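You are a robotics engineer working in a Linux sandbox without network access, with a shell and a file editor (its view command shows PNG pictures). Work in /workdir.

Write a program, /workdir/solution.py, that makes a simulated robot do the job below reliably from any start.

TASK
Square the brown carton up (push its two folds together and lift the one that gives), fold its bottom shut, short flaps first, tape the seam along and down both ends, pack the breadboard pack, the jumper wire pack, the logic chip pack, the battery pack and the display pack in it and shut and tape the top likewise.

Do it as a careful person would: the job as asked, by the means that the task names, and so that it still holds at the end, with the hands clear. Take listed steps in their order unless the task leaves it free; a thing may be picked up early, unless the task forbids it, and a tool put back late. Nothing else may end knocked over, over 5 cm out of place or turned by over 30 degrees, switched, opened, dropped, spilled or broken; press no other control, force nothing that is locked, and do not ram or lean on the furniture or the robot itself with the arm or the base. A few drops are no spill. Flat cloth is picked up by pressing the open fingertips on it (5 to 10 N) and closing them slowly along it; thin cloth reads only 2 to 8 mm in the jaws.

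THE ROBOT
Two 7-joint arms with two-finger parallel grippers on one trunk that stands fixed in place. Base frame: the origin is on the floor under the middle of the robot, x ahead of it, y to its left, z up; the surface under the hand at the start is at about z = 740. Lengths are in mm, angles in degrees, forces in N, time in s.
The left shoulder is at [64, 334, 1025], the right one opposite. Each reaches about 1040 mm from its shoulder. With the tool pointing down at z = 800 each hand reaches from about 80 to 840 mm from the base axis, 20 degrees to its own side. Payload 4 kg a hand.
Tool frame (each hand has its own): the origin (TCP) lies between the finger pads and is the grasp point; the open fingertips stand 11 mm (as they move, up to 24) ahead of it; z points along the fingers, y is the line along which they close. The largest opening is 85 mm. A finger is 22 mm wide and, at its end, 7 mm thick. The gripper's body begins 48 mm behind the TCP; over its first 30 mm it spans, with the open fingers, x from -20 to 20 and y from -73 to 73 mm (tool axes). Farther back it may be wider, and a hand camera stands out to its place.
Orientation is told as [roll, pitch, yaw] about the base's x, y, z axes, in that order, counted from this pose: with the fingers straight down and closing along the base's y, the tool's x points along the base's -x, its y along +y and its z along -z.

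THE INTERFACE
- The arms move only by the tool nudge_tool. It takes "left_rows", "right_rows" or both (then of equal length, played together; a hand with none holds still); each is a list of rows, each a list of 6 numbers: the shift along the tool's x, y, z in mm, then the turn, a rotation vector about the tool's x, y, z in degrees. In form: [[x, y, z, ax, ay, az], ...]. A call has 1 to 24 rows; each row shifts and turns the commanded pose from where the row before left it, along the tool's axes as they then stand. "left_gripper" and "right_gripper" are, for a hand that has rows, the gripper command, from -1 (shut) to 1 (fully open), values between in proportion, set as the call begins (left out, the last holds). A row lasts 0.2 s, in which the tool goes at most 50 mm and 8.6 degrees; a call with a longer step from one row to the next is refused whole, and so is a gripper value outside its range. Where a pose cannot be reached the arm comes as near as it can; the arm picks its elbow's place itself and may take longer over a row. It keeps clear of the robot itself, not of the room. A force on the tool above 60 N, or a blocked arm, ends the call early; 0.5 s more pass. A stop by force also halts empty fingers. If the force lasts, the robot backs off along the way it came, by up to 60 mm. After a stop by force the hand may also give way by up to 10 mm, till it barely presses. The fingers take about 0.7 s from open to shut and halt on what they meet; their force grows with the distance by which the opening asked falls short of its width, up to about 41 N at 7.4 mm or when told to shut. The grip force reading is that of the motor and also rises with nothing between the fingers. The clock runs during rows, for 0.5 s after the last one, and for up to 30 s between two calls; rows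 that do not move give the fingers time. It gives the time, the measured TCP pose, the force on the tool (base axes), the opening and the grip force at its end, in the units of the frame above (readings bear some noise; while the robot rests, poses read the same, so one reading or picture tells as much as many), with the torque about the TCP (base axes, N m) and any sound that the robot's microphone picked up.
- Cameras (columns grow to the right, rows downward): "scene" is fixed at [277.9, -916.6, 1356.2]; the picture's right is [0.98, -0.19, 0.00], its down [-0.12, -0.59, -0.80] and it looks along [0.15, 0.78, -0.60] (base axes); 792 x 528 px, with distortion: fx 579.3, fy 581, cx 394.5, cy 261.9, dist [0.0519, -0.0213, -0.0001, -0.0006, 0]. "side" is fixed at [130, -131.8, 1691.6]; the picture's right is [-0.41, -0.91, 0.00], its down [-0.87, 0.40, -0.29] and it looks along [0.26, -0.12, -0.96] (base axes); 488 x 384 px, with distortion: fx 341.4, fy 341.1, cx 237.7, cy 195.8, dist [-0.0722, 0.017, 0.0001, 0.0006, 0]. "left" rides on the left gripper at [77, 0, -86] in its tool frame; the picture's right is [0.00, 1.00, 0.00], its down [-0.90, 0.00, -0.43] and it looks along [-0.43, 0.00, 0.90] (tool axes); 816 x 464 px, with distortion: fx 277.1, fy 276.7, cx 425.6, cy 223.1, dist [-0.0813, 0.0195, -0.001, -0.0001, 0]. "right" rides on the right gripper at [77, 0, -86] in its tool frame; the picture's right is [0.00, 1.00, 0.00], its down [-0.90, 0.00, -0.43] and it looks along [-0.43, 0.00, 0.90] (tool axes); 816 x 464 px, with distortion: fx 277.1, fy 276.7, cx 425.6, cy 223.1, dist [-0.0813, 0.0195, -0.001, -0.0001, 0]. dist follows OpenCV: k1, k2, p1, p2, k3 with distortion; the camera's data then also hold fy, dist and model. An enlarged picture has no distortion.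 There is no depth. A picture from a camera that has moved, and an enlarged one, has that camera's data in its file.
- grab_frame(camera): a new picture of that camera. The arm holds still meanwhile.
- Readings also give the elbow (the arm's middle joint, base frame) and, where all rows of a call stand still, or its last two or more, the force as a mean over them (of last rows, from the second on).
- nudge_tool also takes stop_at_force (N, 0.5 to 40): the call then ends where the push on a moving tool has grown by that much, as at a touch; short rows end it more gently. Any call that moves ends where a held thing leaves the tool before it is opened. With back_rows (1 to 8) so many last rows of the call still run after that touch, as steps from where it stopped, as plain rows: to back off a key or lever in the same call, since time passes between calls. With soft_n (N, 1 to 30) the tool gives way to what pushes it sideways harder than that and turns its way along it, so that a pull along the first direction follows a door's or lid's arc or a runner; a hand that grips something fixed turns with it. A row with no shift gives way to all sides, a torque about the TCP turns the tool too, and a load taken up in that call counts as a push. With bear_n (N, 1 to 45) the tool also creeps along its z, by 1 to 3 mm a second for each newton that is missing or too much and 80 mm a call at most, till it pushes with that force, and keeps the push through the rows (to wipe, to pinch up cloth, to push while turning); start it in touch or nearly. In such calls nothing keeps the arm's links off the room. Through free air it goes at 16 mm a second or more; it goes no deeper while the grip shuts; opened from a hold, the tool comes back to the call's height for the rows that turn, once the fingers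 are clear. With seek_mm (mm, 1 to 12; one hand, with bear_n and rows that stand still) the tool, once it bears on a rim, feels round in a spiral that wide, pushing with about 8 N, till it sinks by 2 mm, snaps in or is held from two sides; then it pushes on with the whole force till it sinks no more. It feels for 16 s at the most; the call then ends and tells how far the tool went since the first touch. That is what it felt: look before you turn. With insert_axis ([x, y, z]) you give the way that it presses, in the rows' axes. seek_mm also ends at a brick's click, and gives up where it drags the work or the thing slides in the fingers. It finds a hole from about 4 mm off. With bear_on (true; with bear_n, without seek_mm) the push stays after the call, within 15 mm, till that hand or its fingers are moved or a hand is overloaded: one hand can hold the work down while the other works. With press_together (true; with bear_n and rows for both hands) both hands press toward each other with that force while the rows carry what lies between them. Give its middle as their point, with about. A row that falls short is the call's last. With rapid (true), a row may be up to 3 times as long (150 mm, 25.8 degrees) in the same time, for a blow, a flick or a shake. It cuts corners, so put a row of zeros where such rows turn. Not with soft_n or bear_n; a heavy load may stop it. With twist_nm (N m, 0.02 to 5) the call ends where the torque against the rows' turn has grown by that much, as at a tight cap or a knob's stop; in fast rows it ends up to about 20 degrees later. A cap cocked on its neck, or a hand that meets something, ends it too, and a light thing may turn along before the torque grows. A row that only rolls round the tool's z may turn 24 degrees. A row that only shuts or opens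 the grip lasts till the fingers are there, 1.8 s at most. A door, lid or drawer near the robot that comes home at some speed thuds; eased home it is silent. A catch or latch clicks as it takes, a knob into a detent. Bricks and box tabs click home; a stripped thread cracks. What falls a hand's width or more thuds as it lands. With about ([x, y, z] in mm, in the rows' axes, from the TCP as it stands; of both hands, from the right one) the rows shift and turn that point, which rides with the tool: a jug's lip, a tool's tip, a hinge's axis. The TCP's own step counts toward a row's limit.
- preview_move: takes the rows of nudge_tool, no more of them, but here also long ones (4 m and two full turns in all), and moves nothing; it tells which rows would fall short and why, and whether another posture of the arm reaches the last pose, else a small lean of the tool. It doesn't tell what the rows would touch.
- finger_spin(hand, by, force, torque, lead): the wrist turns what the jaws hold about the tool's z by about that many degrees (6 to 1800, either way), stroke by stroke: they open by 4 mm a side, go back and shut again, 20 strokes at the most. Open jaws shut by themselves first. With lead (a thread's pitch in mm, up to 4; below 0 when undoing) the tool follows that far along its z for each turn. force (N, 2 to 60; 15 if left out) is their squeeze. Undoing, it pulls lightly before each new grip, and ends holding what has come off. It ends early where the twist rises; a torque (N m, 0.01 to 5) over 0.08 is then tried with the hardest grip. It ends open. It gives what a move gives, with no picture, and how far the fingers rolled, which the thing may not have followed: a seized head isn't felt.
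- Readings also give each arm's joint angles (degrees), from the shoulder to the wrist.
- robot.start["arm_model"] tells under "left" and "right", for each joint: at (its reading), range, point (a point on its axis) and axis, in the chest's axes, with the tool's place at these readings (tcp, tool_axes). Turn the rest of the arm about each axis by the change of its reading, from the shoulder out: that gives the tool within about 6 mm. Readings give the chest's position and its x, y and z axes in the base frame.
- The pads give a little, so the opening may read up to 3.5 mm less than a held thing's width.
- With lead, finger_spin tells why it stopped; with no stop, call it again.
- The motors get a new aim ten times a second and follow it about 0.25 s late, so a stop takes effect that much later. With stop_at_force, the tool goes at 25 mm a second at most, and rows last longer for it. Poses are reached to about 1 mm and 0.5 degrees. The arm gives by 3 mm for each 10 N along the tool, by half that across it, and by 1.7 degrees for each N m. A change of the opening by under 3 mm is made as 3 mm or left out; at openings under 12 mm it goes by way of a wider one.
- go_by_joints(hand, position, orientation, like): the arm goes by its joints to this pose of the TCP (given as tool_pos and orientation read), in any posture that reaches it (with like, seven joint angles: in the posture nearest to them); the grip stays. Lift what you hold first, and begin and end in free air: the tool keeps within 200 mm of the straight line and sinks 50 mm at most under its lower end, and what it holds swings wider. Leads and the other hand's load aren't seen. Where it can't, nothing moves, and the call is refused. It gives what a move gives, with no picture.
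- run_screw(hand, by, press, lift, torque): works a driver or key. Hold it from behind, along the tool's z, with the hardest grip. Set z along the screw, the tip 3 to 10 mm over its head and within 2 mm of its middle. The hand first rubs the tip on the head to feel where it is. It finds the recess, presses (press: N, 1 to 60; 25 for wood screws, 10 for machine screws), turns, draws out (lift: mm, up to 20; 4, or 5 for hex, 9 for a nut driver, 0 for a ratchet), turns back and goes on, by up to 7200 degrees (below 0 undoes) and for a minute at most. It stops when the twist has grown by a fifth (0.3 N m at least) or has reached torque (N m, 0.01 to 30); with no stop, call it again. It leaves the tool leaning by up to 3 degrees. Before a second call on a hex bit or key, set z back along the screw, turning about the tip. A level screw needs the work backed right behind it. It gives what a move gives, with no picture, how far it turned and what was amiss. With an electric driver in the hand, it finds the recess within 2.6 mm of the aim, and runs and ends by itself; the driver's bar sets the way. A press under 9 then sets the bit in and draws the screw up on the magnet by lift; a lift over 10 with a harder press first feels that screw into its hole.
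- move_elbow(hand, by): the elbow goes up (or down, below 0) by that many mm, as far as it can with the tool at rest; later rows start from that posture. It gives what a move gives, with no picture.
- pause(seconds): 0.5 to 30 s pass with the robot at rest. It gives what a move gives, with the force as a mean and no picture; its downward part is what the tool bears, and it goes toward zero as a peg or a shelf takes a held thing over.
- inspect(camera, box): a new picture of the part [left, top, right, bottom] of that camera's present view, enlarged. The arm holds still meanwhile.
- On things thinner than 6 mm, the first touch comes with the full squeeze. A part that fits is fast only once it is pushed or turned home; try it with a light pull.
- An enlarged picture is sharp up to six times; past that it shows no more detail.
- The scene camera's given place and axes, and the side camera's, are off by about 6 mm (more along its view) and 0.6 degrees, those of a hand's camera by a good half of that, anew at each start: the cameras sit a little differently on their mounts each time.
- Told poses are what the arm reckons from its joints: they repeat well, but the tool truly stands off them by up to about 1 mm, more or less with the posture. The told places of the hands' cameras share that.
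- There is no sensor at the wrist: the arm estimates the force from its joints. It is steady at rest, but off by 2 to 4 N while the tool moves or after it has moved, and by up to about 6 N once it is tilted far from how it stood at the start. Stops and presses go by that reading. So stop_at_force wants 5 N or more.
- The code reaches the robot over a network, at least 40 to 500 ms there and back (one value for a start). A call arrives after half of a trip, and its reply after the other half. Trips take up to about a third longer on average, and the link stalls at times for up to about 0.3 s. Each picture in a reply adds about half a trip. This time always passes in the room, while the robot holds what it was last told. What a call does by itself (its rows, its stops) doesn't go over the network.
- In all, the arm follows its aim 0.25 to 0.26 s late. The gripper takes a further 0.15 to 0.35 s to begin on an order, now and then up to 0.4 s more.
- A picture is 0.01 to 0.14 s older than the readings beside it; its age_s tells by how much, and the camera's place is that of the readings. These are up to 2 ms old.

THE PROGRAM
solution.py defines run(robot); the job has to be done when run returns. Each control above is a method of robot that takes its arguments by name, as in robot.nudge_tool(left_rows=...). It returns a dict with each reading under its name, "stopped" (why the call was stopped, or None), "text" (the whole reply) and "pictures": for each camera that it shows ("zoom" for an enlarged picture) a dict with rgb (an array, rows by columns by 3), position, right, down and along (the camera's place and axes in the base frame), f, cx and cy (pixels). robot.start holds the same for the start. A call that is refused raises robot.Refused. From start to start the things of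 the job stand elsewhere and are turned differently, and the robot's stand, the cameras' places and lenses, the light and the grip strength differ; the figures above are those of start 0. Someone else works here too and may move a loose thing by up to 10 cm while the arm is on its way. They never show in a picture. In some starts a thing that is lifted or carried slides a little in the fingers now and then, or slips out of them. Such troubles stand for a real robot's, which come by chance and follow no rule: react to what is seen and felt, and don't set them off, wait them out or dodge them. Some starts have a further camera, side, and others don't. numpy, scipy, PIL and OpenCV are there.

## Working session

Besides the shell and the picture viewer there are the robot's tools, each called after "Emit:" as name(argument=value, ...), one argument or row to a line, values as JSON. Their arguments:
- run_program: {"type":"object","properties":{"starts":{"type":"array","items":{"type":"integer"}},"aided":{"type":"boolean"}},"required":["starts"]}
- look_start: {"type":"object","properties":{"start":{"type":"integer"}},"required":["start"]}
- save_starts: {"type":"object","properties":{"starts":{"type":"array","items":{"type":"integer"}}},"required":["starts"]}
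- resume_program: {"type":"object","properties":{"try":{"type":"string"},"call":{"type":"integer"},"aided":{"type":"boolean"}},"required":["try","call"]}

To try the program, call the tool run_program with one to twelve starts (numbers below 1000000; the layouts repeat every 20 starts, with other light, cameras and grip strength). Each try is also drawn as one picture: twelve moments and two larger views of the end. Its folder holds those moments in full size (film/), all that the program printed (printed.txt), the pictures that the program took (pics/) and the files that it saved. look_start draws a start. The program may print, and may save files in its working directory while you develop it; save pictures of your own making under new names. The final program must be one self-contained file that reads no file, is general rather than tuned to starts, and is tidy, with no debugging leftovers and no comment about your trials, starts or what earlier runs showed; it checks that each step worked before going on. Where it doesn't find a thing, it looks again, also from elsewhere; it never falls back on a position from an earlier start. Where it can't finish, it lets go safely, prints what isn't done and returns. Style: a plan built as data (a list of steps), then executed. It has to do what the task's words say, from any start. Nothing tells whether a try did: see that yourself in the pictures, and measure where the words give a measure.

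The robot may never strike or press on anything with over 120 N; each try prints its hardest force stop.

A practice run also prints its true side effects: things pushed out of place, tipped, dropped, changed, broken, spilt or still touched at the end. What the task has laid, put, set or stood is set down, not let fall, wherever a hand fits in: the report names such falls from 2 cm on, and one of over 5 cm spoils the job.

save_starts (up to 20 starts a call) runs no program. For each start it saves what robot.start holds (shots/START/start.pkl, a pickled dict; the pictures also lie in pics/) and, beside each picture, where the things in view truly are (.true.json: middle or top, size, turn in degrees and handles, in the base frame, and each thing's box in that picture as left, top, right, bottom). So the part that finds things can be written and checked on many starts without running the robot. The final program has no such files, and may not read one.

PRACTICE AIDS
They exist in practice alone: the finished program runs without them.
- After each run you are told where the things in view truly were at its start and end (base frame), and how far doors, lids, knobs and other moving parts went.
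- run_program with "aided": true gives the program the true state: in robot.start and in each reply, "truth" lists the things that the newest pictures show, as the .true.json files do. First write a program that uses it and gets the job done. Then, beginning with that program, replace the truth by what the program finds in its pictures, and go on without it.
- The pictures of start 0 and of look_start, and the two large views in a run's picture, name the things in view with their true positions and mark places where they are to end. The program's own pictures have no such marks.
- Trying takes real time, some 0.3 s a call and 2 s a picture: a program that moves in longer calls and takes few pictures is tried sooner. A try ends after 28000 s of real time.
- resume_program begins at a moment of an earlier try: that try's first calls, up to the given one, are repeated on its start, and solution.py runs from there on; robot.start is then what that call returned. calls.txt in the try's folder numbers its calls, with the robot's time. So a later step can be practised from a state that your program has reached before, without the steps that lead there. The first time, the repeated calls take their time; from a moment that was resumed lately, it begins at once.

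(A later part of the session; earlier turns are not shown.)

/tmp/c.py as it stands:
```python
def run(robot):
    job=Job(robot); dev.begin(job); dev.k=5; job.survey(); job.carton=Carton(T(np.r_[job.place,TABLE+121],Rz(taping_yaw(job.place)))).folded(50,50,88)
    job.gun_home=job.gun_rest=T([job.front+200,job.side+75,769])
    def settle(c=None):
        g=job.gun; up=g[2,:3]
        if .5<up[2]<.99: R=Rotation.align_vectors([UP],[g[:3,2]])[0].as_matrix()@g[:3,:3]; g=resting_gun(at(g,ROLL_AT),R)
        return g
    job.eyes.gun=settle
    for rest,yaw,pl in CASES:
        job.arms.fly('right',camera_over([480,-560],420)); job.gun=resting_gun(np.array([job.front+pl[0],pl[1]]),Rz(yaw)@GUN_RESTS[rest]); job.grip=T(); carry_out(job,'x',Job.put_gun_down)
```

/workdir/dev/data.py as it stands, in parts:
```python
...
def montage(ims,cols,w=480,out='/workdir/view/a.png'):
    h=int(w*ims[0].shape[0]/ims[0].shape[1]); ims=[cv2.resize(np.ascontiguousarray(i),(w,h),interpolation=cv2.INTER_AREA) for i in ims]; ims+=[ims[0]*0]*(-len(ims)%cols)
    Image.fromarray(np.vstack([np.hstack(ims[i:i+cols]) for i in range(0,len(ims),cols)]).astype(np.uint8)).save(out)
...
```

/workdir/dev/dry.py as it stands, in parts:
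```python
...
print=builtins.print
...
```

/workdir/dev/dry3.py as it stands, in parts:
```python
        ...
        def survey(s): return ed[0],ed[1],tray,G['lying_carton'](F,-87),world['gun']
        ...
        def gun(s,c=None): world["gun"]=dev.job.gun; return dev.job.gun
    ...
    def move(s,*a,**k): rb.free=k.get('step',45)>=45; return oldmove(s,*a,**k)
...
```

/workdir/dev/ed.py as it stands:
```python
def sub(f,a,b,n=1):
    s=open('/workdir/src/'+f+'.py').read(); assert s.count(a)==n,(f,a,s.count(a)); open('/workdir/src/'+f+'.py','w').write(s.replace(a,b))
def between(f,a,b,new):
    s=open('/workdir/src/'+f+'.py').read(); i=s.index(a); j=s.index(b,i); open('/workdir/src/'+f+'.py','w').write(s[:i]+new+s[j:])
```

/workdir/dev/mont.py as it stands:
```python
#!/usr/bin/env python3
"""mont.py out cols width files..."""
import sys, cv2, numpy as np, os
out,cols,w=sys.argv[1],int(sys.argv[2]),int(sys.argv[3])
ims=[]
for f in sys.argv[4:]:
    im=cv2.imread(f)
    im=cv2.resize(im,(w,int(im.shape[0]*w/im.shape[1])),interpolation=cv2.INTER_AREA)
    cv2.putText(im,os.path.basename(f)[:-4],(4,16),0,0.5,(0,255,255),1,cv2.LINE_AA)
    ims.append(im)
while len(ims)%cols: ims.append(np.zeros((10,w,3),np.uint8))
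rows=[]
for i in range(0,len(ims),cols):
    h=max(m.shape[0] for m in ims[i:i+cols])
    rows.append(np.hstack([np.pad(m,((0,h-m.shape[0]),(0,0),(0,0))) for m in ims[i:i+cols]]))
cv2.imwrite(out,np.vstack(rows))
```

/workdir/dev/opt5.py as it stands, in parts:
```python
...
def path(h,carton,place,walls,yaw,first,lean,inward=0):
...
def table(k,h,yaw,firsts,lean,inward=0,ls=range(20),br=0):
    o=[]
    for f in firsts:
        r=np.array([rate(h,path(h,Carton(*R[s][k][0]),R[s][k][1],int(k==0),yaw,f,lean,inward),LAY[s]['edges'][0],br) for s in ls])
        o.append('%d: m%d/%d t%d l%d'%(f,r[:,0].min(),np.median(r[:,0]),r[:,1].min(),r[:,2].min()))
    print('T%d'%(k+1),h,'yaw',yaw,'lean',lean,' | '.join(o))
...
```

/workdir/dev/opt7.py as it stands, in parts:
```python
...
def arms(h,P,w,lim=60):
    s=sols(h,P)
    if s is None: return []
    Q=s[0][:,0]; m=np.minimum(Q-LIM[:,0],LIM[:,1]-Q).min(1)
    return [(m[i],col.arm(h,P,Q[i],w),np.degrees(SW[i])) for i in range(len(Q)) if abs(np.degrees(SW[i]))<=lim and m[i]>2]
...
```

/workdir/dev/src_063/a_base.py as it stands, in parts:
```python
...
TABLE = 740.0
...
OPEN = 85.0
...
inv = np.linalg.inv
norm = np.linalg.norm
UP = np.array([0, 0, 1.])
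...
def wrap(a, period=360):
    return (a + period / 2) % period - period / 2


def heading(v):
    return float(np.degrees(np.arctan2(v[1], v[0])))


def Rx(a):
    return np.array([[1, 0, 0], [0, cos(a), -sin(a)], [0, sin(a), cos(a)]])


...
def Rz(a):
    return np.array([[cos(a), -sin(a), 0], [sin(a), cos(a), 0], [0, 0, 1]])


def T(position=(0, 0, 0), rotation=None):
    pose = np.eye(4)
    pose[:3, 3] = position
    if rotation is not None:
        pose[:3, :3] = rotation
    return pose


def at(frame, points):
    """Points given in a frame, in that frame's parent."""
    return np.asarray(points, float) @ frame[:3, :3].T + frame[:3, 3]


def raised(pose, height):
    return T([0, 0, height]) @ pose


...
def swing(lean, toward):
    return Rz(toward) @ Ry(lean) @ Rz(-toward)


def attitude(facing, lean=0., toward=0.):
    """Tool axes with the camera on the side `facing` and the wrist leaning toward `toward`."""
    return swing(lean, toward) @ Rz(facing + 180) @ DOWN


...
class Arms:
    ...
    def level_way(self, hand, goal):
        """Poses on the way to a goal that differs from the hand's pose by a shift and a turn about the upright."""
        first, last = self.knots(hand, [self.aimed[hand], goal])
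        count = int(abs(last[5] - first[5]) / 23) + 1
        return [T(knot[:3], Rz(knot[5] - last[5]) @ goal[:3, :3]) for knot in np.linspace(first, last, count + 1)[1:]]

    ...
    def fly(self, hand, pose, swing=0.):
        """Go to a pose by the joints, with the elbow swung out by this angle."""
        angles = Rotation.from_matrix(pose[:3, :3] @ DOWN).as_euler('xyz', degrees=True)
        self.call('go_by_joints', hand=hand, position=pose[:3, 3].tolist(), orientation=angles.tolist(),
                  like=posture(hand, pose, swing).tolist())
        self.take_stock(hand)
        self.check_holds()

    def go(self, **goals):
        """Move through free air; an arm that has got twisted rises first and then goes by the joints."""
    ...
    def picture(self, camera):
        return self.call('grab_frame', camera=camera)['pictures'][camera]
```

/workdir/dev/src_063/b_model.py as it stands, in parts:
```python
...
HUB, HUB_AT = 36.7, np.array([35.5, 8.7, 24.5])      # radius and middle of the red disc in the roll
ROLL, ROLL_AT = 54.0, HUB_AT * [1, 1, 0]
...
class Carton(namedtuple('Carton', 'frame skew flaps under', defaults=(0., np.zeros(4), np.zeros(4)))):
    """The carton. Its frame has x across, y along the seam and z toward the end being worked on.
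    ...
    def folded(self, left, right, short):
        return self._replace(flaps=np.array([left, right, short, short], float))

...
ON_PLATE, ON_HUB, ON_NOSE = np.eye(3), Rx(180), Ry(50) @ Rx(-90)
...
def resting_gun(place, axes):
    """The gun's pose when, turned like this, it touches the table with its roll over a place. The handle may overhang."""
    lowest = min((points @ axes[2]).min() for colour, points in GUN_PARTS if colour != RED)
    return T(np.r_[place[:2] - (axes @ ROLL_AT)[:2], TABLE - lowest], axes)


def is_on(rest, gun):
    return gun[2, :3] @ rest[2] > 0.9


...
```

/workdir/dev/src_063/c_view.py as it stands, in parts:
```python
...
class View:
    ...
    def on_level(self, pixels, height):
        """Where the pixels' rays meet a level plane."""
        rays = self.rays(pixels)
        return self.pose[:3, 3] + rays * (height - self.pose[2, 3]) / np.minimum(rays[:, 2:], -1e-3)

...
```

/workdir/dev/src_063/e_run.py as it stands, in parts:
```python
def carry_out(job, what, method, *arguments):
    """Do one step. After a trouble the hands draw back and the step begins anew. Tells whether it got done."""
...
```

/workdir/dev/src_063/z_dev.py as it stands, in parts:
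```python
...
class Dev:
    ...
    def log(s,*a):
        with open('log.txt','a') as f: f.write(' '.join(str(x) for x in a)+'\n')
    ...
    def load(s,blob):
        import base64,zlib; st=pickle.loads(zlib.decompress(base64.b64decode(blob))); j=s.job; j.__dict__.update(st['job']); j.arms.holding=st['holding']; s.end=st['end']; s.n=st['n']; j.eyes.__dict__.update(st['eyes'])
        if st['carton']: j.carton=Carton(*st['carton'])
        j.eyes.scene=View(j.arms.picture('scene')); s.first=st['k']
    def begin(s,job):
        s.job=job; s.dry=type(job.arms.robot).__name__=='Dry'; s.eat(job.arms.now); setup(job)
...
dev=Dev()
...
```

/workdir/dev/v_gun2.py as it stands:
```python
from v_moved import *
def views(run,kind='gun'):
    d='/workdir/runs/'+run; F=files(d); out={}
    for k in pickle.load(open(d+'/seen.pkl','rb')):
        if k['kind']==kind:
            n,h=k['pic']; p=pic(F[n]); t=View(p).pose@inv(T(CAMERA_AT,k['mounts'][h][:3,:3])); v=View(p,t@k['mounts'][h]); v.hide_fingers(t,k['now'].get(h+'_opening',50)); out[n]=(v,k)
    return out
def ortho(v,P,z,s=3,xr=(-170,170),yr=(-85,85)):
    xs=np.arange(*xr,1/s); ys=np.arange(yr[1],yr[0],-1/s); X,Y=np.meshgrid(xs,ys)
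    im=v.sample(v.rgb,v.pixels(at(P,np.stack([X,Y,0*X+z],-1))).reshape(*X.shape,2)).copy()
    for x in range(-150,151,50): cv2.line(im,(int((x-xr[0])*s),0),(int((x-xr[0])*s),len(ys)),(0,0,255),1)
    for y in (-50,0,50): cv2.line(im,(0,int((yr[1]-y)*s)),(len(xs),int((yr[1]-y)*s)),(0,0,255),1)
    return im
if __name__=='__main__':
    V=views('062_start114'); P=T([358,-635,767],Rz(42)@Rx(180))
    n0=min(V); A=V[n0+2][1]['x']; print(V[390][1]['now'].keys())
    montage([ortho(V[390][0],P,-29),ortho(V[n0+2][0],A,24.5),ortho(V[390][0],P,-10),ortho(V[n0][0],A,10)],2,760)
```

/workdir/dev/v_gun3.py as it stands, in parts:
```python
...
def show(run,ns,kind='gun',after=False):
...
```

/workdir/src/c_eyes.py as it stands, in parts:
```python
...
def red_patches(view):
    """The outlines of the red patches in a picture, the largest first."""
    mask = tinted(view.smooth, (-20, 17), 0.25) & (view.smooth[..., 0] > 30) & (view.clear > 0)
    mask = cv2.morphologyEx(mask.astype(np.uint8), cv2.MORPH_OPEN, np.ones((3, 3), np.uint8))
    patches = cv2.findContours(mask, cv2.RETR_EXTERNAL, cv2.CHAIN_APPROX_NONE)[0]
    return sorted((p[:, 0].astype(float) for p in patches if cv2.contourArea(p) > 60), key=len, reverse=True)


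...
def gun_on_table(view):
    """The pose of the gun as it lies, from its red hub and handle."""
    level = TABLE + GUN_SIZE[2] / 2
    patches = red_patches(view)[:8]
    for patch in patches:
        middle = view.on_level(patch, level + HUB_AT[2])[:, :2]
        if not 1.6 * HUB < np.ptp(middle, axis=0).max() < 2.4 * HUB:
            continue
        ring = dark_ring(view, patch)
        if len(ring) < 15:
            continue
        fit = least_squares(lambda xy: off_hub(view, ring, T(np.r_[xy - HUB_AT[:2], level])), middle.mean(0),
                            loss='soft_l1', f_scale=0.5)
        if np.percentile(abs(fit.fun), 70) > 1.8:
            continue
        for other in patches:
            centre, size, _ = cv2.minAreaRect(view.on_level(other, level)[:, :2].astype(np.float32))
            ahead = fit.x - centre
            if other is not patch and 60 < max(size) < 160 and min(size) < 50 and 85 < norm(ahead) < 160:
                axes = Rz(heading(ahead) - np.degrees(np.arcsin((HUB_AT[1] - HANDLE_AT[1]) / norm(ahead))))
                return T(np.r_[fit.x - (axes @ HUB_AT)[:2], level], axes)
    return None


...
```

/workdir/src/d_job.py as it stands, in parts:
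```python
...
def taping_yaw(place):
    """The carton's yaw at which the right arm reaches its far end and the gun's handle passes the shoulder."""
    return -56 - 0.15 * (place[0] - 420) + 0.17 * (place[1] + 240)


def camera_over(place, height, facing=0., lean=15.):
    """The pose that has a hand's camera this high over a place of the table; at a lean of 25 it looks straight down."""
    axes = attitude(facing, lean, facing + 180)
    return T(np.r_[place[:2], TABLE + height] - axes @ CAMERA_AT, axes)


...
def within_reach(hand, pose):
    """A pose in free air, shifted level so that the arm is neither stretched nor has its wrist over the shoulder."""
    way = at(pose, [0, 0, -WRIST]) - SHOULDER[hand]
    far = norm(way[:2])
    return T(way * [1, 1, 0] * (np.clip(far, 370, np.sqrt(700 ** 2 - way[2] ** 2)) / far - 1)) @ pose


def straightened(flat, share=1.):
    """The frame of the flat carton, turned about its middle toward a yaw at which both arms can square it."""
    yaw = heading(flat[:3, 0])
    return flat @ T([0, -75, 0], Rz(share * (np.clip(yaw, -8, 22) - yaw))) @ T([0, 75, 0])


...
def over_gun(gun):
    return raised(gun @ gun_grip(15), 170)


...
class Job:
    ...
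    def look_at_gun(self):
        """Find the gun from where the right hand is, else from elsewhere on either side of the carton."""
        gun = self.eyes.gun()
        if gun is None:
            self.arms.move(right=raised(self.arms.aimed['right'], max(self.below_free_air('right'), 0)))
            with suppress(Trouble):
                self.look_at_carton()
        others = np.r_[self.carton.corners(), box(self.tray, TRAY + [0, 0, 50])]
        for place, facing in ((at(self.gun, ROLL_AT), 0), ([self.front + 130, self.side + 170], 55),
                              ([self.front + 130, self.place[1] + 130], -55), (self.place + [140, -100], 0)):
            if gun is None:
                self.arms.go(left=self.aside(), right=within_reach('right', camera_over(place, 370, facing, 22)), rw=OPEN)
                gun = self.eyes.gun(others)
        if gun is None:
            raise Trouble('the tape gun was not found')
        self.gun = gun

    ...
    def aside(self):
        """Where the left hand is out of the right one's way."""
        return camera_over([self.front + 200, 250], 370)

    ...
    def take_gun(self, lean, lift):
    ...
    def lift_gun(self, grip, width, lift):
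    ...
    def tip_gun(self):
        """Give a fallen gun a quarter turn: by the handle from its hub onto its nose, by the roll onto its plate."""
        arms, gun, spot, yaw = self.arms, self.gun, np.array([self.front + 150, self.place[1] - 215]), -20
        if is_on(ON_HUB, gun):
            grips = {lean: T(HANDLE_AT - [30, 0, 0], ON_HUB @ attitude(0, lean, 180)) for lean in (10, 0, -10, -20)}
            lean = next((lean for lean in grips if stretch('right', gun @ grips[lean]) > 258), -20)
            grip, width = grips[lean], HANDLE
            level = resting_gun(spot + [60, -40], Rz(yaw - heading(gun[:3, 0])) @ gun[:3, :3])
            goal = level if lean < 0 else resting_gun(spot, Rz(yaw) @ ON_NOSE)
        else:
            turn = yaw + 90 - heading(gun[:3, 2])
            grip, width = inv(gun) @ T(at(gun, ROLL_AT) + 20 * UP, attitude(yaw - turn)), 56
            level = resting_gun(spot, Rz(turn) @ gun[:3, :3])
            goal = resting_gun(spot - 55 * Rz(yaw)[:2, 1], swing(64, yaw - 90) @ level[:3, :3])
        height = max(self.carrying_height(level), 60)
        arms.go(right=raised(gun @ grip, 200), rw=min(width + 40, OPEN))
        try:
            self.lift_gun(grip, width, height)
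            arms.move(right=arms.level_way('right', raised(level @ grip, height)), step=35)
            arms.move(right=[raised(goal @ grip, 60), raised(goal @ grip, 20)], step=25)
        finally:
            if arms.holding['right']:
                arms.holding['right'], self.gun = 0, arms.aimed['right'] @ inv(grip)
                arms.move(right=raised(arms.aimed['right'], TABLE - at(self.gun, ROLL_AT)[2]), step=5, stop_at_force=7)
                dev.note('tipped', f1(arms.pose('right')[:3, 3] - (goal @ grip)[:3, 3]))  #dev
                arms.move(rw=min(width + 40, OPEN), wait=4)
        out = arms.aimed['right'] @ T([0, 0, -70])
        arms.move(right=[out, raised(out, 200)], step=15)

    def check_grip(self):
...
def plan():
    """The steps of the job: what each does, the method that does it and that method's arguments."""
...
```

```bash
cd /workdir && cat > dev/m_fall.py <<'EOF'
def setup(job):
    dev.last=-1; a=job.arms
    for k,st in enumerate(plan()[:3]): dev.k=k; carry_out(job,*st)
    dev.k=5; spot=np.array([job.front+200,job.place[1]-290])
    def release(j,goal,w,gap=0):
        g=j.grip; a.move(right=[raised(goal@g,80),raised(goal@g,20+gap)],step=25)
        a.move(right=raised(goal@g,gap-8),step=5,stop_at_force=7); a.holding['right']=0; a.move(rw=w,wait=4)
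        out=a.aimed['right']@T([0,0,-70]); a.move(right=[out,raised(out,200)],step=15); j.gun=goal
    def byroll(j):
        j.look_at_gun(); gun=j.gun; yaw=-20
        if is_on(ON_HUB,gun): return
        turn=wrap(yaw-90-heading(gun[:3,2])); grip=inv(gun)@T(at(gun,ROLL_AT)+20*UP,attitude(yaw-turn))
        level=resting_gun(spot+[-20,50],Rz(turn)@gun[:3,:3]); goal=resting_gun(spot,swing(64,yaw-90)@level[:3,:3])
        a.go(right=raised(gun@grip,200),rw=OPEN); j.lift_gun(grip,56,80 if abs(turn)<60 else 230)
        a.move(right=a.level_way('right',raised(level@grip,80 if abs(turn)<60 else 230))); release(j,goal,OPEN)
    def flat(j,roll,yaw,h):
        j.take_gun(20,100); j.gun_rest=T([j.front+200,j.side+75,769]); release(j,resting_gun(spot,Rz(yaw)@Rx(roll)),60,h)
    def do(name,*f):
        dev.log('== test',name); ok=carry_out(job,name,*f); a.picture('scene'); dev.log('  ok',ok); return ok
    for t in [('E',flat,85,0,12),('hub',byroll),('right',Job.put_gun_down)]:
        if not do(*t): break
EOF
./py dev/dry3.py 0,2,11,14 "CASES=[(1,40,(150,-600)),(1,-10,(200,-520)),(3,-7,(60,-630)),(4,10,(170,-500))]
$(cat /tmp/c.py)" | grep -v "jump" | sed 's/\[\[.*//' | cut -c1-170; ./build dev/m_fall.py; python3 - <<'EOF'
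import pickle
L=pickle.load(open('/workdir/dev/layouts.pkl','rb'))
print([(i,int(L[i]['edges'][0]),int(L[i]['edges'][1])) for i in range(20)])
EOF
```

```text
times [343, 330, 315, 342]
tip_gun:1651 r-table | arms.move(right=raised(arms.aimed['rig | n=4 11:-28 0:-28 2:-28 14:-28 
tip_gun:1655 r-table | arms.move(right=[out, raised(out, 200) | n=4 11:-34 0:-34 2:-34 14:-34 
[(0, 232, -786), (1, 276, -742), (2, 280, -638), (3, 228, -690), (4, 228, -790), (5, 276, -742), (6, 280, -686), (7, 232, -794), (8, 224, -634), (9, 276, -738), (10, 232, -690), (11, 328, -738), (12, 280, -790), (13, 280, -686), (14, 232, -686), (15, 280, -634), (16, 232, -686), (17, 232, -686), (18, 228, -686), (19, 228, -738)]
```

Emit:
run_program(
  starts=[0,1,11],
  aided=true,
)

```text
start 0: the program ran to its end; ended at 260 s after 120 calls; force stops 0; side effects: none; picture: runs/064_start0/film.png
truly, at the start (base frame, mm): brown carton middle [425.0, -276.0, 742.0], turned -89.0 degrees; breadboard pack middle [325.0, 36.0, 753.0], turned -102.0 degrees; brown carton inside top [386.0, -277.0, 818.0], turned -89.0 degrees; jumper wire pack middle [297.0, -45.0, 758.0], turned -102.0 degrees; logic chip pack middle [438.0, 14.0, 756.0], turned -102.0 degrees; battery pack middle [399.0, -64.0, 757.0], turned -102.0 degrees; display pack middle [488.0, -82.0, 755.0], turned -102.0 degrees; black goods tray middle [395.0, -20.0, 746.0], turned -102.0 degrees; orange resistor module middle [528.0, 198.0, 767.0], turned -90.0 degrees; brown carton back wall middle [428.0, -426.0, 751.0], turned to 178.0 degrees (shut 90.0, open 0.0); brown carton left bottom flap middle [345.0, -248.0, 748.0], turned to 0.0 degrees (shut 90.0, open 0.0); brown carton left wall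 middle [425.0, -246.0, 748.0], turned to 2.0 degrees (shut 90.0, open 0.0); brown carton right wall middle [428.0, -457.0, 744.0], turned to 2.0 degrees (shut 90.0, open 0.0); red tape gun middle [427.0, -593.0, 769.0], turned -4.0 degrees; brown carton back top flap middle [512.0, -425.0, 751.0], turned to 0.0 degrees (shut 90.0, open 0.0); brown carton back bottom flap middle [344.0, -428.0, 751.0], turned to 0.0 degrees (shut 90.0, open 0.0)
truly, at the end (base frame, mm): brown carton middle [311.0, -260.0, 861.0], turned -101.0 degrees; breadboard pack middle [325.0, 36.0, 753.0], turned -102.0 degrees; brown carton inside top [386.0, -274.0, 901.0], turned -101.0 degrees; jumper wire pack middle [297.0, -45.0, 758.0], turned -102.0 degrees; logic chip pack middle [438.0, 14.0, 756.0], turned -102.0 degrees; battery pack middle [399.0, -64.0, 757.0], turned -102.0 degrees; display pack middle [488.0, -82.0, 755.0], turned -102.0 degrees; red tape gun middle [599.0, -439.0, 767.0], turned -73.0 degrees; brown carton back bottom flap middle [463.0, -285.0, 945.0], turned to 0.0 degrees (shut 90.0, open 0.0); brown carton right bottom flap middle [367.0, -377.0, 941.0], turned to -0.0 degrees (shut 90.0, open 0.0); brown carton back wall middle [463.0, -285.0, 861.0], turned to 88.3 degrees (shut 90.0, open 0.0); brown resistor module middle [528.0, 243.0, 767.0], turned -90.0 degrees; transistor module middle [528.0, 288.0, 767.0], turned -90.0 degrees; orange resistor module middle [528.0, 198.0, 767.0], turned -90.0 degrees; brown carton right wall middle [367.0, -377.0, 861.0], turned to 91.7 degrees (shut 90.0, open 0.0); link module middle [579.0, 243.0, 767.0], turned -90.0 degrees
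truly, parts that move: brown carton back wall turns from 90 (shut) to 0 (open) degrees: 178 at the start, 45.1 to 178 on the way, 88.3 at the end; brown carton left bottom flap turns from 90 (shut) to 0 (open) degrees: 0 at the start, 0 to 0 on the way, -0 at the end; brown carton left wall turns from 90 (shut) to 0 (open) degrees: 2 at the start, 2 to 134.9 on the way, 91.7 at the end; brown carton right wall turns from 90 (shut) to 0 (open) degrees: 2 at the start, 2 to 134.9 on the way, 91.7 at the end; brown carton back top flap turns from 90 (shut) to 0 (open) degrees: 0 at the start, 0 to 0 on the way, -0 at the end; brown carton back bottom flap turns from 90 (shut) to 0 (open) degrees: 0 at the start, 0 to 0 on the way, 0 at the end; brown carton right top flap turns from 90 (shut) to 0 (open) degrees: -0 at the start, -0 to -0 on the way, -0 at the end; brown carton left top flap turns from 90 (shut) to 0 (open) degrees: 0 at the start, 0 to 0 on the way, -0 at the end
Could not hub: the fingers did not get down beside the tape gun.
Could not hub: the fingers did not get down beside the tape gun.
Could not hub: the fingers did not get down beside the tape gun.
Could not hub: the fingers did not get down beside the tape gun.
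Could not hub: the fingers did not get down beside the tape gun.
The carton is packed, and taped at the bottom and at the top.

start 1: the program ran to its end; ended at 474 s after 250 calls; force stops 0; side effects: none; picture: runs/064_start1/film.png
truly, at the start (base frame, mm): brown carton middle [486.0, -227.0, 742.0], turned -90.0 degrees; breadboard pack middle [363.0, 66.0, 753.0], turned -81.0 degrees; brown carton inside top [446.0, -227.0, 818.0], turned -90.0 degrees; jumper wire pack middle [368.0, -19.0, 758.0], turned -81.0 degrees; logic chip pack middle [477.0, 87.0, 756.0], turned -81.0 degrees; battery pack middle [469.0, 1.0, 757.0], turned -81.0 degrees; display pack middle [559.0, 16.0, 755.0], turned -81.0 degrees; brown carton back wall middle [485.0, -376.0, 751.0], turned to 178.0 degrees (shut 90.0, open 0.0); brown carton back top flap middle [569.0, -377.0, 751.0], turned to 0.0 degrees (shut 90.0, open 0.0); brown carton right wall middle [485.0, -407.0, 744.0], turned to 2.0 degrees (shut 90.0, open 0.0); brown carton back bottom flap middle [402.0, -376.0, 751.0], turned to 0.0 degrees (shut 90.0, open 0.0); brown carton right top flap middle [565.0, -407.0, 744.0], turned to -0.0 degrees (shut 90.0, open 0.0); brown carton left wall middle [486.0, -196.0, 748.0], turned to 2.0 degrees (shut 90.0, open 0.0); brown carton front top flap middle [569.0, -227.0, 742.0], turned to 0.0 degrees (shut 90.0, open 0.0); brown carton right bottom flap middle [405.0, -406.0, 744.0], turned to -0.0 degrees (shut 90.0, open 0.0); brown carton left top flap middle [566.0, -197.0, 748.0], turned to 0.0 degrees (shut 90.0, open 0.0)
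truly, at the end (base frame, mm): brown carton middle [342.0, -216.0, 861.0], turned -100.0 degrees; breadboard pack middle [363.0, 66.0, 753.0], turned -81.0 degrees; brown carton inside top [417.0, -229.0, 901.0], turned -100.0 degrees; jumper wire pack middle [368.0, -19.0, 758.0], turned -81.0 degrees; logic chip pack middle [477.0, 87.0, 756.0], turned -81.0 degrees; battery pack middle [469.0, 1.0, 757.0], turned -81.0 degrees; display pack middle [559.0, 16.0, 755.0], turned -81.0 degrees; brown carton right bottom flap middle [398.0, -340.0, 941.0], turned to -0.5 degrees (shut 90.0, open 0.0); brown carton back bottom flap middle [490.0, -253.0, 945.0], turned to 1.0 degrees (shut 90.0, open 0.0); brown carton right wall middle [398.0, -340.0, 861.0], turned to 85.4 degrees (shut 90.0, open 0.0); red tape gun middle [428.0, -381.0, 827.0], turned -14.0 degrees; brown carton back wall middle [491.0, -253.0, 861.0], turned to 94.6 degrees (shut 90.0, open 0.0); brown carton front bottom flap middle [342.0, -216.0, 945.0], turned to 0.1 degrees (shut 90.0, open 0.0); brown carton right top flap middle [398.0, -340.0, 782.0], turned to 0.0 degrees (shut 90.0, open 0.0); brown carton back top flap middle [491.0, -253.0, 778.0], turned to 0.2 degrees (shut 90.0, open 0.0); brown carton left bottom flap middle [434.0, -129.0, 941.0], turned to -0.0 degrees (shut 90.0, open 0.0)
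truly, parts that move: brown carton back wall turns from 90 (shut) to 0 (open) degrees: 178 at the start, 45.1 to 178 on the way, 94.6 at the end; brown carton back top flap turns from 90 (shut) to 0 (open) degrees: 0 at the start, -0.1 to 0.2 on the way, 0.2 at the end; brown carton right wall turns from 90 (shut) to 0 (open) degrees: 2 at the start, 2 to 134.9 on the way, 85.4 at the end; brown carton back bottom flap turns from 90 (shut) to 0 (open) degrees: 0 at the start, 0 to 1 on the way, 1 at the end; brown carton right top flap turns from 90 (shut) to 0 (open) degrees: -0 at the start, -0 to -0 on the way, 0 at the end; brown carton left wall turns from 90 (shut) to 0 (open) degrees: 2 at the start, 2 to 134.9 on the way, 85.5 at the end; brown carton front top flap turns from 90 (shut) to 0 (open) degrees: 0 at the start, 0 to 0.3 on the way, 0.3 at the end; brown carton right bottom flap turns from 90 (shut) to 0 (open) degrees: -0 at the start, -0.6 to -0 on the way, -0.5 at the end
Could not right: the fingers did not get down beside the tape gun.
Could not right: the fingers did not get down beside the tape gun.
Could not right: the fingers did not get down beside the tape gun.
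Could not right: the fingers did not get down beside the tape gun.
Could not right: the fingers did not get down beside the tape gun.
The carton is packed, and taped at the bottom and at the top.

start 11: the program ran to its end; ended at 252 s after 127 calls; force stops 0; side effects: none; picture: runs/064_start11/film.png
truly, at the start (base frame, mm): brown carton middle [542.0, -270.0, 742.0], turned -79.0 degrees; breadboard pack middle [598.0, -44.0, 753.0], turned 81.0 degrees; brown carton inside top [503.0, -278.0, 818.0], turned -79.0 degrees; jumper wire pack middle [621.0, 38.0, 758.0], turned 81.0 degrees; logic chip pack middle [484.0, -28.0, 756.0], turned 81.0 degrees; battery pack middle [519.0, 51.0, 757.0], turned 81.0 degrees; display pack middle [429.0, 65.0, 755.0], turned 81.0 degrees; brown carton left bottom flap middle [458.0, -256.0, 748.0], turned to 0.0 degrees (shut 90.0, open 0.0); brown carton front bottom flap middle [459.0, -286.0, 742.0], turned to 0.0 degrees (shut 90.0, open 0.0); brown carton left wall middle [536.0, -241.0, 748.0], turned to 2.0 degrees (shut 90.0, open 0.0); brown carton back bottom flap middle [488.0, -433.0, 751.0], turned to 0.0 degrees (shut 90.0, open 0.0); brown carton back wall middle [570.0, -417.0, 751.0], turned to 178.0 degrees (shut 90.0, open 0.0); transistor module middle [628.0, 338.0, 767.0], turned -90.0 degrees; brown carton right bottom flap middle [497.0, -462.0, 744.0], turned to -0.0 degrees (shut 90.0, open 0.0); brown carton left top flap middle [615.0, -226.0, 748.0], turned to 0.0 degrees (shut 90.0, open 0.0); brown carton front top flap middle [624.0, -254.0, 742.0], turned to 0.0 degrees (shut 90.0, open 0.0)
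truly, at the end (base frame, mm): brown carton middle [357.0, -175.0, 861.0], turned -117.0 degrees; breadboard pack middle [598.0, -44.0, 753.0], turned 81.0 degrees; brown carton inside top [426.0, -209.0, 901.0], turned -117.0 degrees; jumper wire pack middle [621.0, 38.0, 758.0], turned 81.0 degrees; logic chip pack middle [484.0, -28.0, 756.0], turned 81.0 degrees; battery pack middle [519.0, 51.0, 757.0], turned 81.0 degrees; display pack middle [429.0, 65.0, 755.0], turned 81.0 degrees; brown carton back bottom flap middle [494.0, -245.0, 945.0], turned to 0.9 degrees (shut 90.0, open 0.0); brown carton back wall middle [494.0, -245.0, 861.0], turned to 90.6 degrees (shut 90.0, open 0.0); brown carton right bottom flap middle [378.0, -305.0, 941.0], turned to -0.0 degrees (shut 90.0, open 0.0); brown carton left bottom flap middle [474.0, -114.0, 941.0], turned to -0.0 degrees (shut 90.0, open 0.0); brown carton right wall middle [378.0, -305.0, 861.0], turned to 89.4 degrees (shut 90.0, open 0.0); red tape gun middle [561.0, -267.0, 769.0], turned -122.0 degrees; brown carton back top flap middle [494.0, -245.0, 778.0], turned to 0.6 degrees (shut 90.0, open 0.0); brown carton front bottom flap middle [357.0, -175.0, 945.0], turned to 0.1 degrees (shut 90.0, open 0.0); brown carton left wall middle [474.0, -114.0, 861.0], turned to 89.4 degrees (shut 90.0, open 0.0)
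truly, parts that move: brown carton left bottom flap turns from 90 (shut) to 0 (open) degrees: 0 at the start, 0 to 0 on the way, -0 at the end; brown carton front bottom flap turns from 90 (shut) to 0 (open) degrees: 0 at the start, 0 to 0.1 on the way, 0.1 at the end; brown carton left wall turns from 90 (shut) to 0 (open) degrees: 2 at the start, 2 to 134.9 on the way, 89.4 at the end; brown carton back bottom flap turns from 90 (shut) to 0 (open) degrees: 0 at the start, 0 to 0.9 on the way, 0.9 at the end; brown carton back wall turns from 90 (shut) to 0 (open) degrees: 178 at the start, 45.1 to 178 on the way, 90.6 at the end; brown carton right bottom flap turns from 90 (shut) to 0 (open) degrees: -0 at the start, -0 to -0 on the way, -0 at the end; brown carton left top flap turns from 90 (shut) to 0 (open) degrees: 0 at the start, 0 to 0 on the way, -0 at the end; brown carton front top flap turns from 90 (shut) to 0 (open) degrees: 0 at the start, 0 to 0.4 on the way, 0.4 at the end
Could not hub: the fingers did not get down beside the tape gun.
Could not hub: the fingers did not get down beside the tape gun.
Could not hub: the fingers did not get down beside the tape gun.
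Could not hub: the fingers did not get down beside the tape gun.
Could not hub: the fingers did not get down beside the tape gun.
The carton is packed, and taped at the bottom and at the top.
```

```bash
cd /workdir && for s in 0 1 11; do echo "## $s"; sed -n '/== test E/,$p' runs/064_start$s/log.txt | grep -v "^trouble\|carton #\|J#\|TXT" | cut -c1-110 | head -22; done; ./py dev/mont.py view/a.png 3 500 $(for s in 0 1 11; do ls runs/064_start$s/pics/*scene.png | tail -1; done)
```

```text
## 0
== test E
  gun #61 (433.4,-715.5) -0 up(0.0,0.0,10.0) err (2.4,1.5,0.0) -1.3
  gun #63 (432.2,-715.7) -0 up(0.0,0.0,10.0) err (1.2,1.3,0.0) -1.2
gun #67 t155 |l d(0.5,0.4,-1.3) F(-2,-2,-2) w85 |r d(1.3,-1.2,0.6) F(-0,-1,-4) w22 M-0.06 R(277.1,-450.6,-40.0
  ok True
== test hub
  gun #73 None
  gun #80 (596.9,-438.1) -94 up(0.0,0.0,10.0) err (-2.1,1.9,2.0) -20.8
TROUBLE the fingers did not get down beside the tape gun ['byroll:1971', 'lift_gun:1614']
  gun #88 (595.4,-440.2) -99 up(0.0,0.0,10.0) err (-3.6,-0.2,2.0) -26.5
TROUBLE the fingers did not get down beside the tape gun ['byroll:1971', 'lift_gun:1614']
  gun #96 (595.7,-439.6) -100 up(0.0,0.0,10.0) err (-3.3,0.4,2.0) -27.5
TROUBLE the fingers did not get down beside the tape gun ['byroll:1971', 'lift_gun:1614']
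  gun #104 (596.2,-439.5) -101 up(0.0,0.0,10.0) err (-2.8,0.5,2.0) -27.6
TROUBLE the fingers did not get down beside the tape gun ['byroll:1971', 'lift_gun:1614']
  gun #112 (596.1,-439.0) -100 up(0.0,0.0,10.0) err (-2.9,1.0,2.0) -27.5
TROUBLE the fingers did not get down beside the tape gun ['byroll:1971', 'lift_gun:1614']
  ok False
DONE t260 calls 120 pics 33
## 1
== test E
  gun #42 (457.2,-587.8) -1 up(0.0,0.0,10.0) err (1.2,3.2,0.0) 0.2
  gun #44 (457.7,-589.1) -1 up(0.0,0.0,10.0) err (1.7,1.9,0.0) 0.2
gun #48 t120 |l d(-0.7,-0.3,0.3) F(2,2,-1) w85 |r d(-0.2,0.0,1.0) F(-1,-1,-6) w22 M-0.02 R(247.7,-365.6,-39.3)
  ok True
== test hub
  gun #54 None
  gun #61 (560.2,-494.3) -151 up(0.1,0.0,-10.0) err (1.2,2.7,-2.8) 1.4
  ok True
== test right
  gun #63 None
  gun #72 (560.3,-494.6) -150 up(0.1,0.0,-10.0) err (1.3,2.4,-2.8) 1.6
  gun #73 None
  gun #82 (559.9,-495.0) -150 up(0.1,0.0,-10.0) err (0.9,2.0,-2.9) 1.5
gun #90 t200 |l d(-0.5,0.3,0.5) F(2,1,-1) w85 |r d(-1.0,0.2,0.8) F(-0,1,-6) w22 M0.19 R(107.0,-357.4,147.2) | 
tipped #93 t210 |l d(0.0,0.0,0.0) F(1,1,-1) w85 |r d(0.0,0.0,0.0) F(-2,-0,-7) w22 | C(341,-220,861)y-100 t90 (
  gun #96 None
  gun #105 None
  gun #108 None
  gun #111 None
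  gun #114 (422.8,-391.5) 8 up(3.9,-9.2,0.0) err (-5.2,-11.5,-39.1) 22.1
  gun #115 None
## 11
== test E
  gun #63 (529.9,-662.8) 0 up(0.0,0.0,10.0) err (0.9,2.2,0.0) -0.6
  gun #65 (530.2,-663.8) 0 up(0.0,0.0,10.0) err (1.2,1.2,0.0) -0.6
gun #69 t146 |l d(0.2,0.1,0.3) F(-1,3,-0) w85 |r d(1.3,-1.2,-0.6) F(1,1,-5) w22 M-0.46 R(281.2,-433.4,-40.5) |
  ok True
== test hub
  gun #75 None
  gun #87 (559.0,-268.3) -122 up(0.0,0.0,10.0)
TROUBLE the fingers did not get down beside the tape gun ['byroll:1971', 'lift_gun:1614']
  gun #95 (561.7,-269.8) -123 up(0.0,0.0,10.0) err (0.7,-2.8,0.0) -1.1
TROUBLE the fingers did not get down beside the tape gun ['byroll:1971', 'lift_gun:1614']
  gun #103 (562.2,-269.7) -123 up(0.0,0.0,10.0) err (1.2,-2.7,0.0) -1.1
TROUBLE the fingers did not get down beside the tape gun ['byroll:1971', 'lift_gun:1614']
  gun #111 (561.6,-269.6) -123 up(0.0,0.0,10.0) err (0.6,-2.6,0.0) -1.0
TROUBLE the fingers did not get down beside the tape gun ['byroll:1971', 'lift_gun:1614']
  gun #119 (561.6,-270.1) -123 up(0.0,0.0,10.0) err (0.6,-3.1,0.0) -0.8
TROUBLE the fingers did not get down beside the tape gun ['byroll:1971', 'lift_gun:1614']
  ok False
DONE t252 calls 127 pics 35
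```

View /workdir/view/a.png

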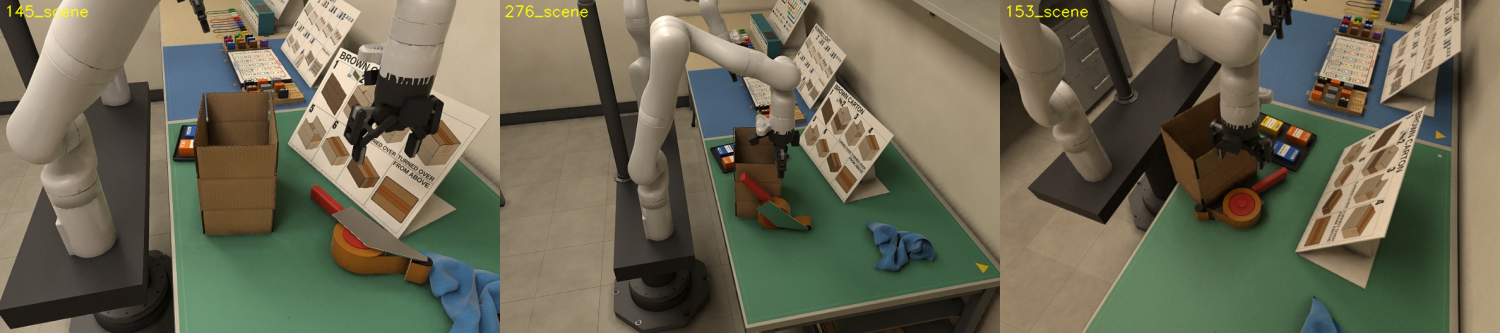

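```bash
cd /workdir && cat > /tmp/v.py <<'EOF'
from v_gun3 import *
show('064_start1',[105,108,111,114]); show('064_start0',[80,88]); montage([i[:400] for i in ims],2,600)
EOF
./py /tmp/v.py | cut -c1-200
```

```text
064_start1 105 None [400. 344.  54. 349. 378.] 0.53 0.8s ([428.0, -380.0, 827.0], -14.0)
064_start1 108 None [-138. -179.  172. -245. -262.] 0.44 0.9s ([428.0, -380.0, 827.0], -14.0)
064_start1 111 None [-561.  -91. -166.  138.   37.] 0.33 0.8s None
064_start1 114 None [-543. -203.   40.   55.  -99.] 0.30 0.9s ([428.0, -380.0, 827.0], -14.0)
064_start0 80 ('(603.7,-440.4,764.9)', '-72', '(0.5,0.0,-10.0)') [ 524. 1452.  259.  675.  386.] 0.78 1.0s ([599.0, -440.0, 767.0], -73.0)
064_start0 88 ('(598.0,-440.1,764.0)', '-73', '(0.0,0.0,-10.0)') [ 781. 1249.  127.  705.  710.] 0.81 1.0s ([599.0, -440.0, 767.0], -73.0)
```

View /workdir/view/a.png

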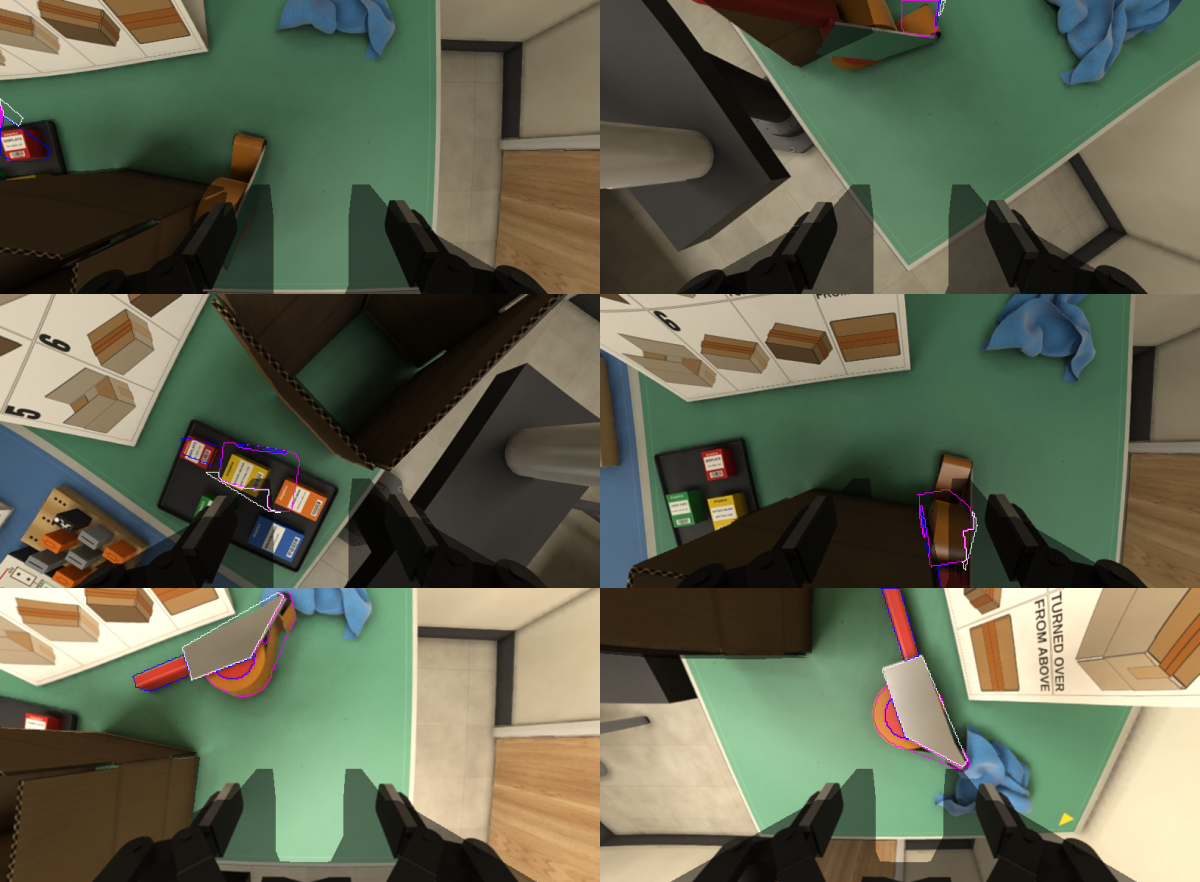

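```bash
cd /workdir && grep "tipped\|TXT#9[0-9]" runs/064_start1/log.txt | cut -c1-220 | head -5; sed -n '88,97p' runs/064_start1/calls.txt | cut -c1-150; grep -E "^(89|9[0-5]) r" runs/064_start1/joints.txt; cat > /tmp/v.py <<'EOF'
from v_gun2 import *
import glob
R=[]
for run in sorted(glob.glob('/workdir/runs/062_start*'))+['/workdir/runs/064_start0','/workdir/runs/063_start15']:
    run=os.path.basename(run); o=[]
    for n,(v,k) in views(run).items():
        if k['x'] is None or not is_on(ON_PLATE,k['x']): continue
        hub=at(k['x'],HUB_AT); a=[cv2.contourArea(v.on_level(p,hub[2])[:,:2].astype(np.float32))/np.pi/HUB**2 for p in red_patches(v)[:8] if norm(v.on_level(p,hub[2]).mean(0)-hub)<30]
        o.append('%.2f'%max(a+[0]))
    print(run,*o)
EOF
sed -i '1a import os' /tmp/v.py; ./py /tmp/v.py
```

```text
  TXT#93 stopped in row 5 (right hand): touch
tipped #93 t210 |l d(0.0,0.0,0.0) F(1,1,-1) w85 |r d(0.0,0.0,0.0) F(-2,-0,-7) w22 | C(341,-220,861)y-100 t90 (-0.8,0.1,5.5)
88 195.5 s nudge_tool
89 196.9 s nudge_tool
90 199.6 s nudge_tool
91 203.9 s nudge_tool
92 207.7 s nudge_tool
93 209.5 s nudge_tool
94 211.9 s nudge_tool
95 216.4 s nudge_tool
96 216.7 s grab_frame
97 217.8 s nudge_tool
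89 r -2 59 20 61 -11 70 -132
90 r -6 51 22 28 -10 110 -132
91 r -11 -2 5 108 1 64 -5
92 r -54 56 14 112 -55 99 37
93 r -55 58 14 111 -56 99 38
94 r -55 58 14 111 -56 98 38
95 r -81 36 -15 98 -48 109 1
062_start110 0.98 1.00 0.98 0.99 0.98 0.99 0.98 0.99 0.98 0.99 1.01 0.99
062_start111 1.00 1.00 1.00 1.00 1.01 1.00 1.00 1.01 1.00 1.00 1.01 1.00
062_start112 1.00 1.00 1.00 1.00 1.00 1.00 1.00 0.99 1.00 1.00 1.00 1.00
062_start113 0.99 1.00 0.99 0.99 1.00 0.99 0.99 1.00 0.99 0.99 1.00 0.99
062_start114 0.99 1.01 1.00 0.99 1.00
062_start115 0.99 1.00 0.99 0.98 0.99 0.99 0.99 0.99 0.99 0.99 1.00 0.99
062_start116 1.00 1.01 1.00 1.00 1.00 1.00 1.00 1.01 1.00 1.00 1.02 1.00
062_start117 1.01 1.00 1.01 1.01 1.00 1.01 1.01 1.00 1.01 1.01 1.00 1.01
062_start118 1.00 1.00 1.00 1.00 1.00 1.00 1.00 1.00 1.00 1.00 1.00 1.00
062_start119 0.99 1.02 0.99 0.99 1.01 1.00 0.99 1.00 0.99 0.99 1.01 0.99
062_start124 1.01 1.01 1.01 1.00 1.01 1.00 1.00 1.01 1.01 1.00 1.01 1.01
062_start127 1.00 1.00 1.00 1.00 0.99
064_start0 0.98 1.00 0.99 0.99 1.01 0.26 0.24 0.24 0.24 0.24
063_start15 0.98 0.99 0.98 0.98 1.00 0.99 0.98 0.98 0.98 0.99
```

```bash
cd /workdir && cat > /tmp/e1.py <<'EOF'
from ed import *
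sub('c_eyes','''        if not 1.6 * HUB < np.ptp(middle, axis=0).max() < 2.4 * HUB:
''','''        if np.ptp(middle, axis=0).max() > 2.4 * HUB or cv2.contourArea(middle.astype(np.float32)) < 2 * HUB ** 2:
''')
sub('d_job','''def straightened(flat''','''def looking_at(place, facing):
    """A pose of the right hand, within its reach, in which it points at a place of the table."""
    poses = [within_reach('right', camera_over(place, 430, facing, lean)) for lean in range(10, -31, -5)]
    return min(poses, key=lambda pose: abs(at(inv(pose), [*place[:2], TABLE])[0]))


def straightened(flat''')
sub('d_job','''        for place, facing in ((at(self.gun, ROLL_AT), 0), ([self.front + 130, self.side + 170], 55),
                              ([self.front + 130, self.place[1] + 130], -55), (self.place + [140, -100], 0)):
            if gun is None:
                self.arms.go(left=self.aside(), right=within_reach('right', camera_over(place, 370, facing, 22)), rw=OPEN)
''','''        for place, facing in ((self.gun[:2, 3], 0), (self.place + [0, -250], 55), (self.place + [0, 150], 0),
                              (self.place + [170, -80], 0)):
            if gun is None:
                self.arms.go(left=self.aside(), right=looking_at(place, facing), rw=OPEN)
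''')
sub('d_job','''            goal = level if lean < 0 else resting_gun(spot, Rz(yaw) @ ON_NOSE)
        else:
            turn = yaw + 90 - heading(gun[:3, 2])
            grip, width = inv(gun) @ T(at(gun, ROLL_AT) + 20 * UP, attitude(yaw - turn)), 56
            level = resting_gun(spot, Rz(turn) @ gun[:3, :3])
            goal = resting_gun(spot - 55 * Rz(yaw)[:2, 1], swing(64, yaw - 90) @ level[:3, :3])
''','''            goal = level if lean < 0 else resting_gun(spot - [0, 80], Rz(yaw) @ ON_NOSE)
        else:
            facing = heading(gun[:3, 2]) - 90
            axes = attitude(facing, 28 * is_on(ON_NOSE, gun), facing)
            grip, width = inv(gun) @ T(at(gun, ROLL_AT), axes) @ T([0, 0, -20]), 56
            level = resting_gun(spot, Rz(yaw - facing) @ gun[:3, :3])
            goal = resting_gun(spot - 55 * Rz(yaw)[:2, 1], swing(57, yaw - 90) @ level[:3, :3])
''')
sub('d_job',"        arms.go(right=raised(gun @ grip, 200), rw=min(width + 40, OPEN))\n","        arms.go(right=raised(gun @ grip, 170), rw=min(width + 40, OPEN))\n")
EOF
./py /tmp/e1.py; ./py dev/dry3.py 0,2,11,14 "CASES=[(1,40,(150,-600)),(1,-10,(200,-520)),(3,-7,(60,-630)),(4,10,(170,-500)),(0,-100,(200,-560))]
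$(cat /tmp/c.py)" | grep -v "jump" | sed 's/\[\[.*//' | cut -c1-170; cat > /tmp/c2.py <<'EOF'
def run(robot):
    job=Job(robot); dev.begin(job); dev.k=5; job.survey(); job.carton=Carton(T(np.r_[job.place,TABLE+121],Rz(taping_yaw(job.place)))).folded(50,50,88)
    job.eyes.gun=lambda o=None:None
    for pl in [(60,-630),(150,-450),(300,-500),(100,-100)]:
        job.gun=T([job.front+pl[0],pl[1],769]); job.arms.fly('right',over_gun(T([480,-560,769])))
        with suppress(Trouble): job.look_at_gun()
EOF
./py dev/dry3.py 0,2,11,14 "$(cat /tmp/c2.py)" | sed 's/\[\[.*//' | cut -c1-170
```

```text
times [372, 358, 340, 371]
take_gun:1603 r-joint | arms.go(right=over_gun(self.gun), rw=5 | n=2 11:-2 0:-0 [-62, 67, -51, 42, 1, 119, 20]
tip_gun:1658 r-table | arms.move(right=raised(arms.aimed['rig | n=4 14:-26 11:-26 0:-26 2:-26 
tip_gun:1662 r-table | arms.move(right=[out, raised(out, 200) | n=4 14:-31 11:-31 0:-31 2:-31 
tip_gun:1662 r-joint | arms.move(right=[out, raised(out, 200) | n=4 11:-11 0:-8 2:-4 14:-0 [-58, 73, -51, 31, -2, 128, 13]
times [154, 129, 91, 151]
look_at_carton:1115/5 l-jump | arms.go(left=camera_over(middle - (160 | n=1 2:-118 [104, 5, 94, 108, -3, 58, -9]
look_at_gun:1148 l-jump | self.arms.go(left=self.aside(), right= | n=2 0:-109 14:-103 [119, 12, 101, 114, -14, 54, 0]
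look_at_gun:1148 r-jump | self.arms.go(left=self.aside(), right= | n=4 0:-123 2:-118 14:-114 11:-106 [-117, 12, -103, 103, 5, 75, 53]
```

```bash
cd /workdir && cat > /tmp/e1.py <<'EOF'
from ed import *
sub('d_job','''        out = arms.aimed['right'] @ T([0, 0, -70])
        arms.move(right=[out, raised(out, 200)], step=15)
''','''        out = arms.aimed['right'] @ T([0, 0, -60])
        arms.move(right=[out, raised(out, 30), T(out[:3, 3] + 220 * UP, attitude(yaw))], step=15)
''')
sub('d_job',"np.array([self.front + 150, self.place[1] - 215]), -20","np.array([self.place[0], self.place[1] - 215]), -20")
EOF
./py /tmp/e1.py; ./py dev/dry3.py 0,2,11,14 "CASES=[(1,40,(150,-600)),(1,-10,(200,-520)),(3,-7,(60,-630)),(4,10,(170,-500)),(0,-100,(200,-560))]
$(cat /tmp/c.py)" | grep -v "jump" | sed 's/\[\[.*//' | cut -c1-170; ./build dev/m_fall.py
```

```text
times [361, 351, 327, 359]
tip_gun:1658 r-table | arms.move(right=raised(arms.aimed['rig | n=4 14:-26 0:-26 11:-26 2:-26 
tip_gun:1662 r-table | arms.move(right=[out, raised(out, 30), | n=4 14:-31 0:-31 11:-31 2:-31 
```

```bash
cd /workdir && sed -i 's/if is_on(ON_HUB,gun): return/if abs(gun[2,2])>.9: return/' dev/m_fall.py && ./build dev/m_fall.py
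```

```text
(no output)
```

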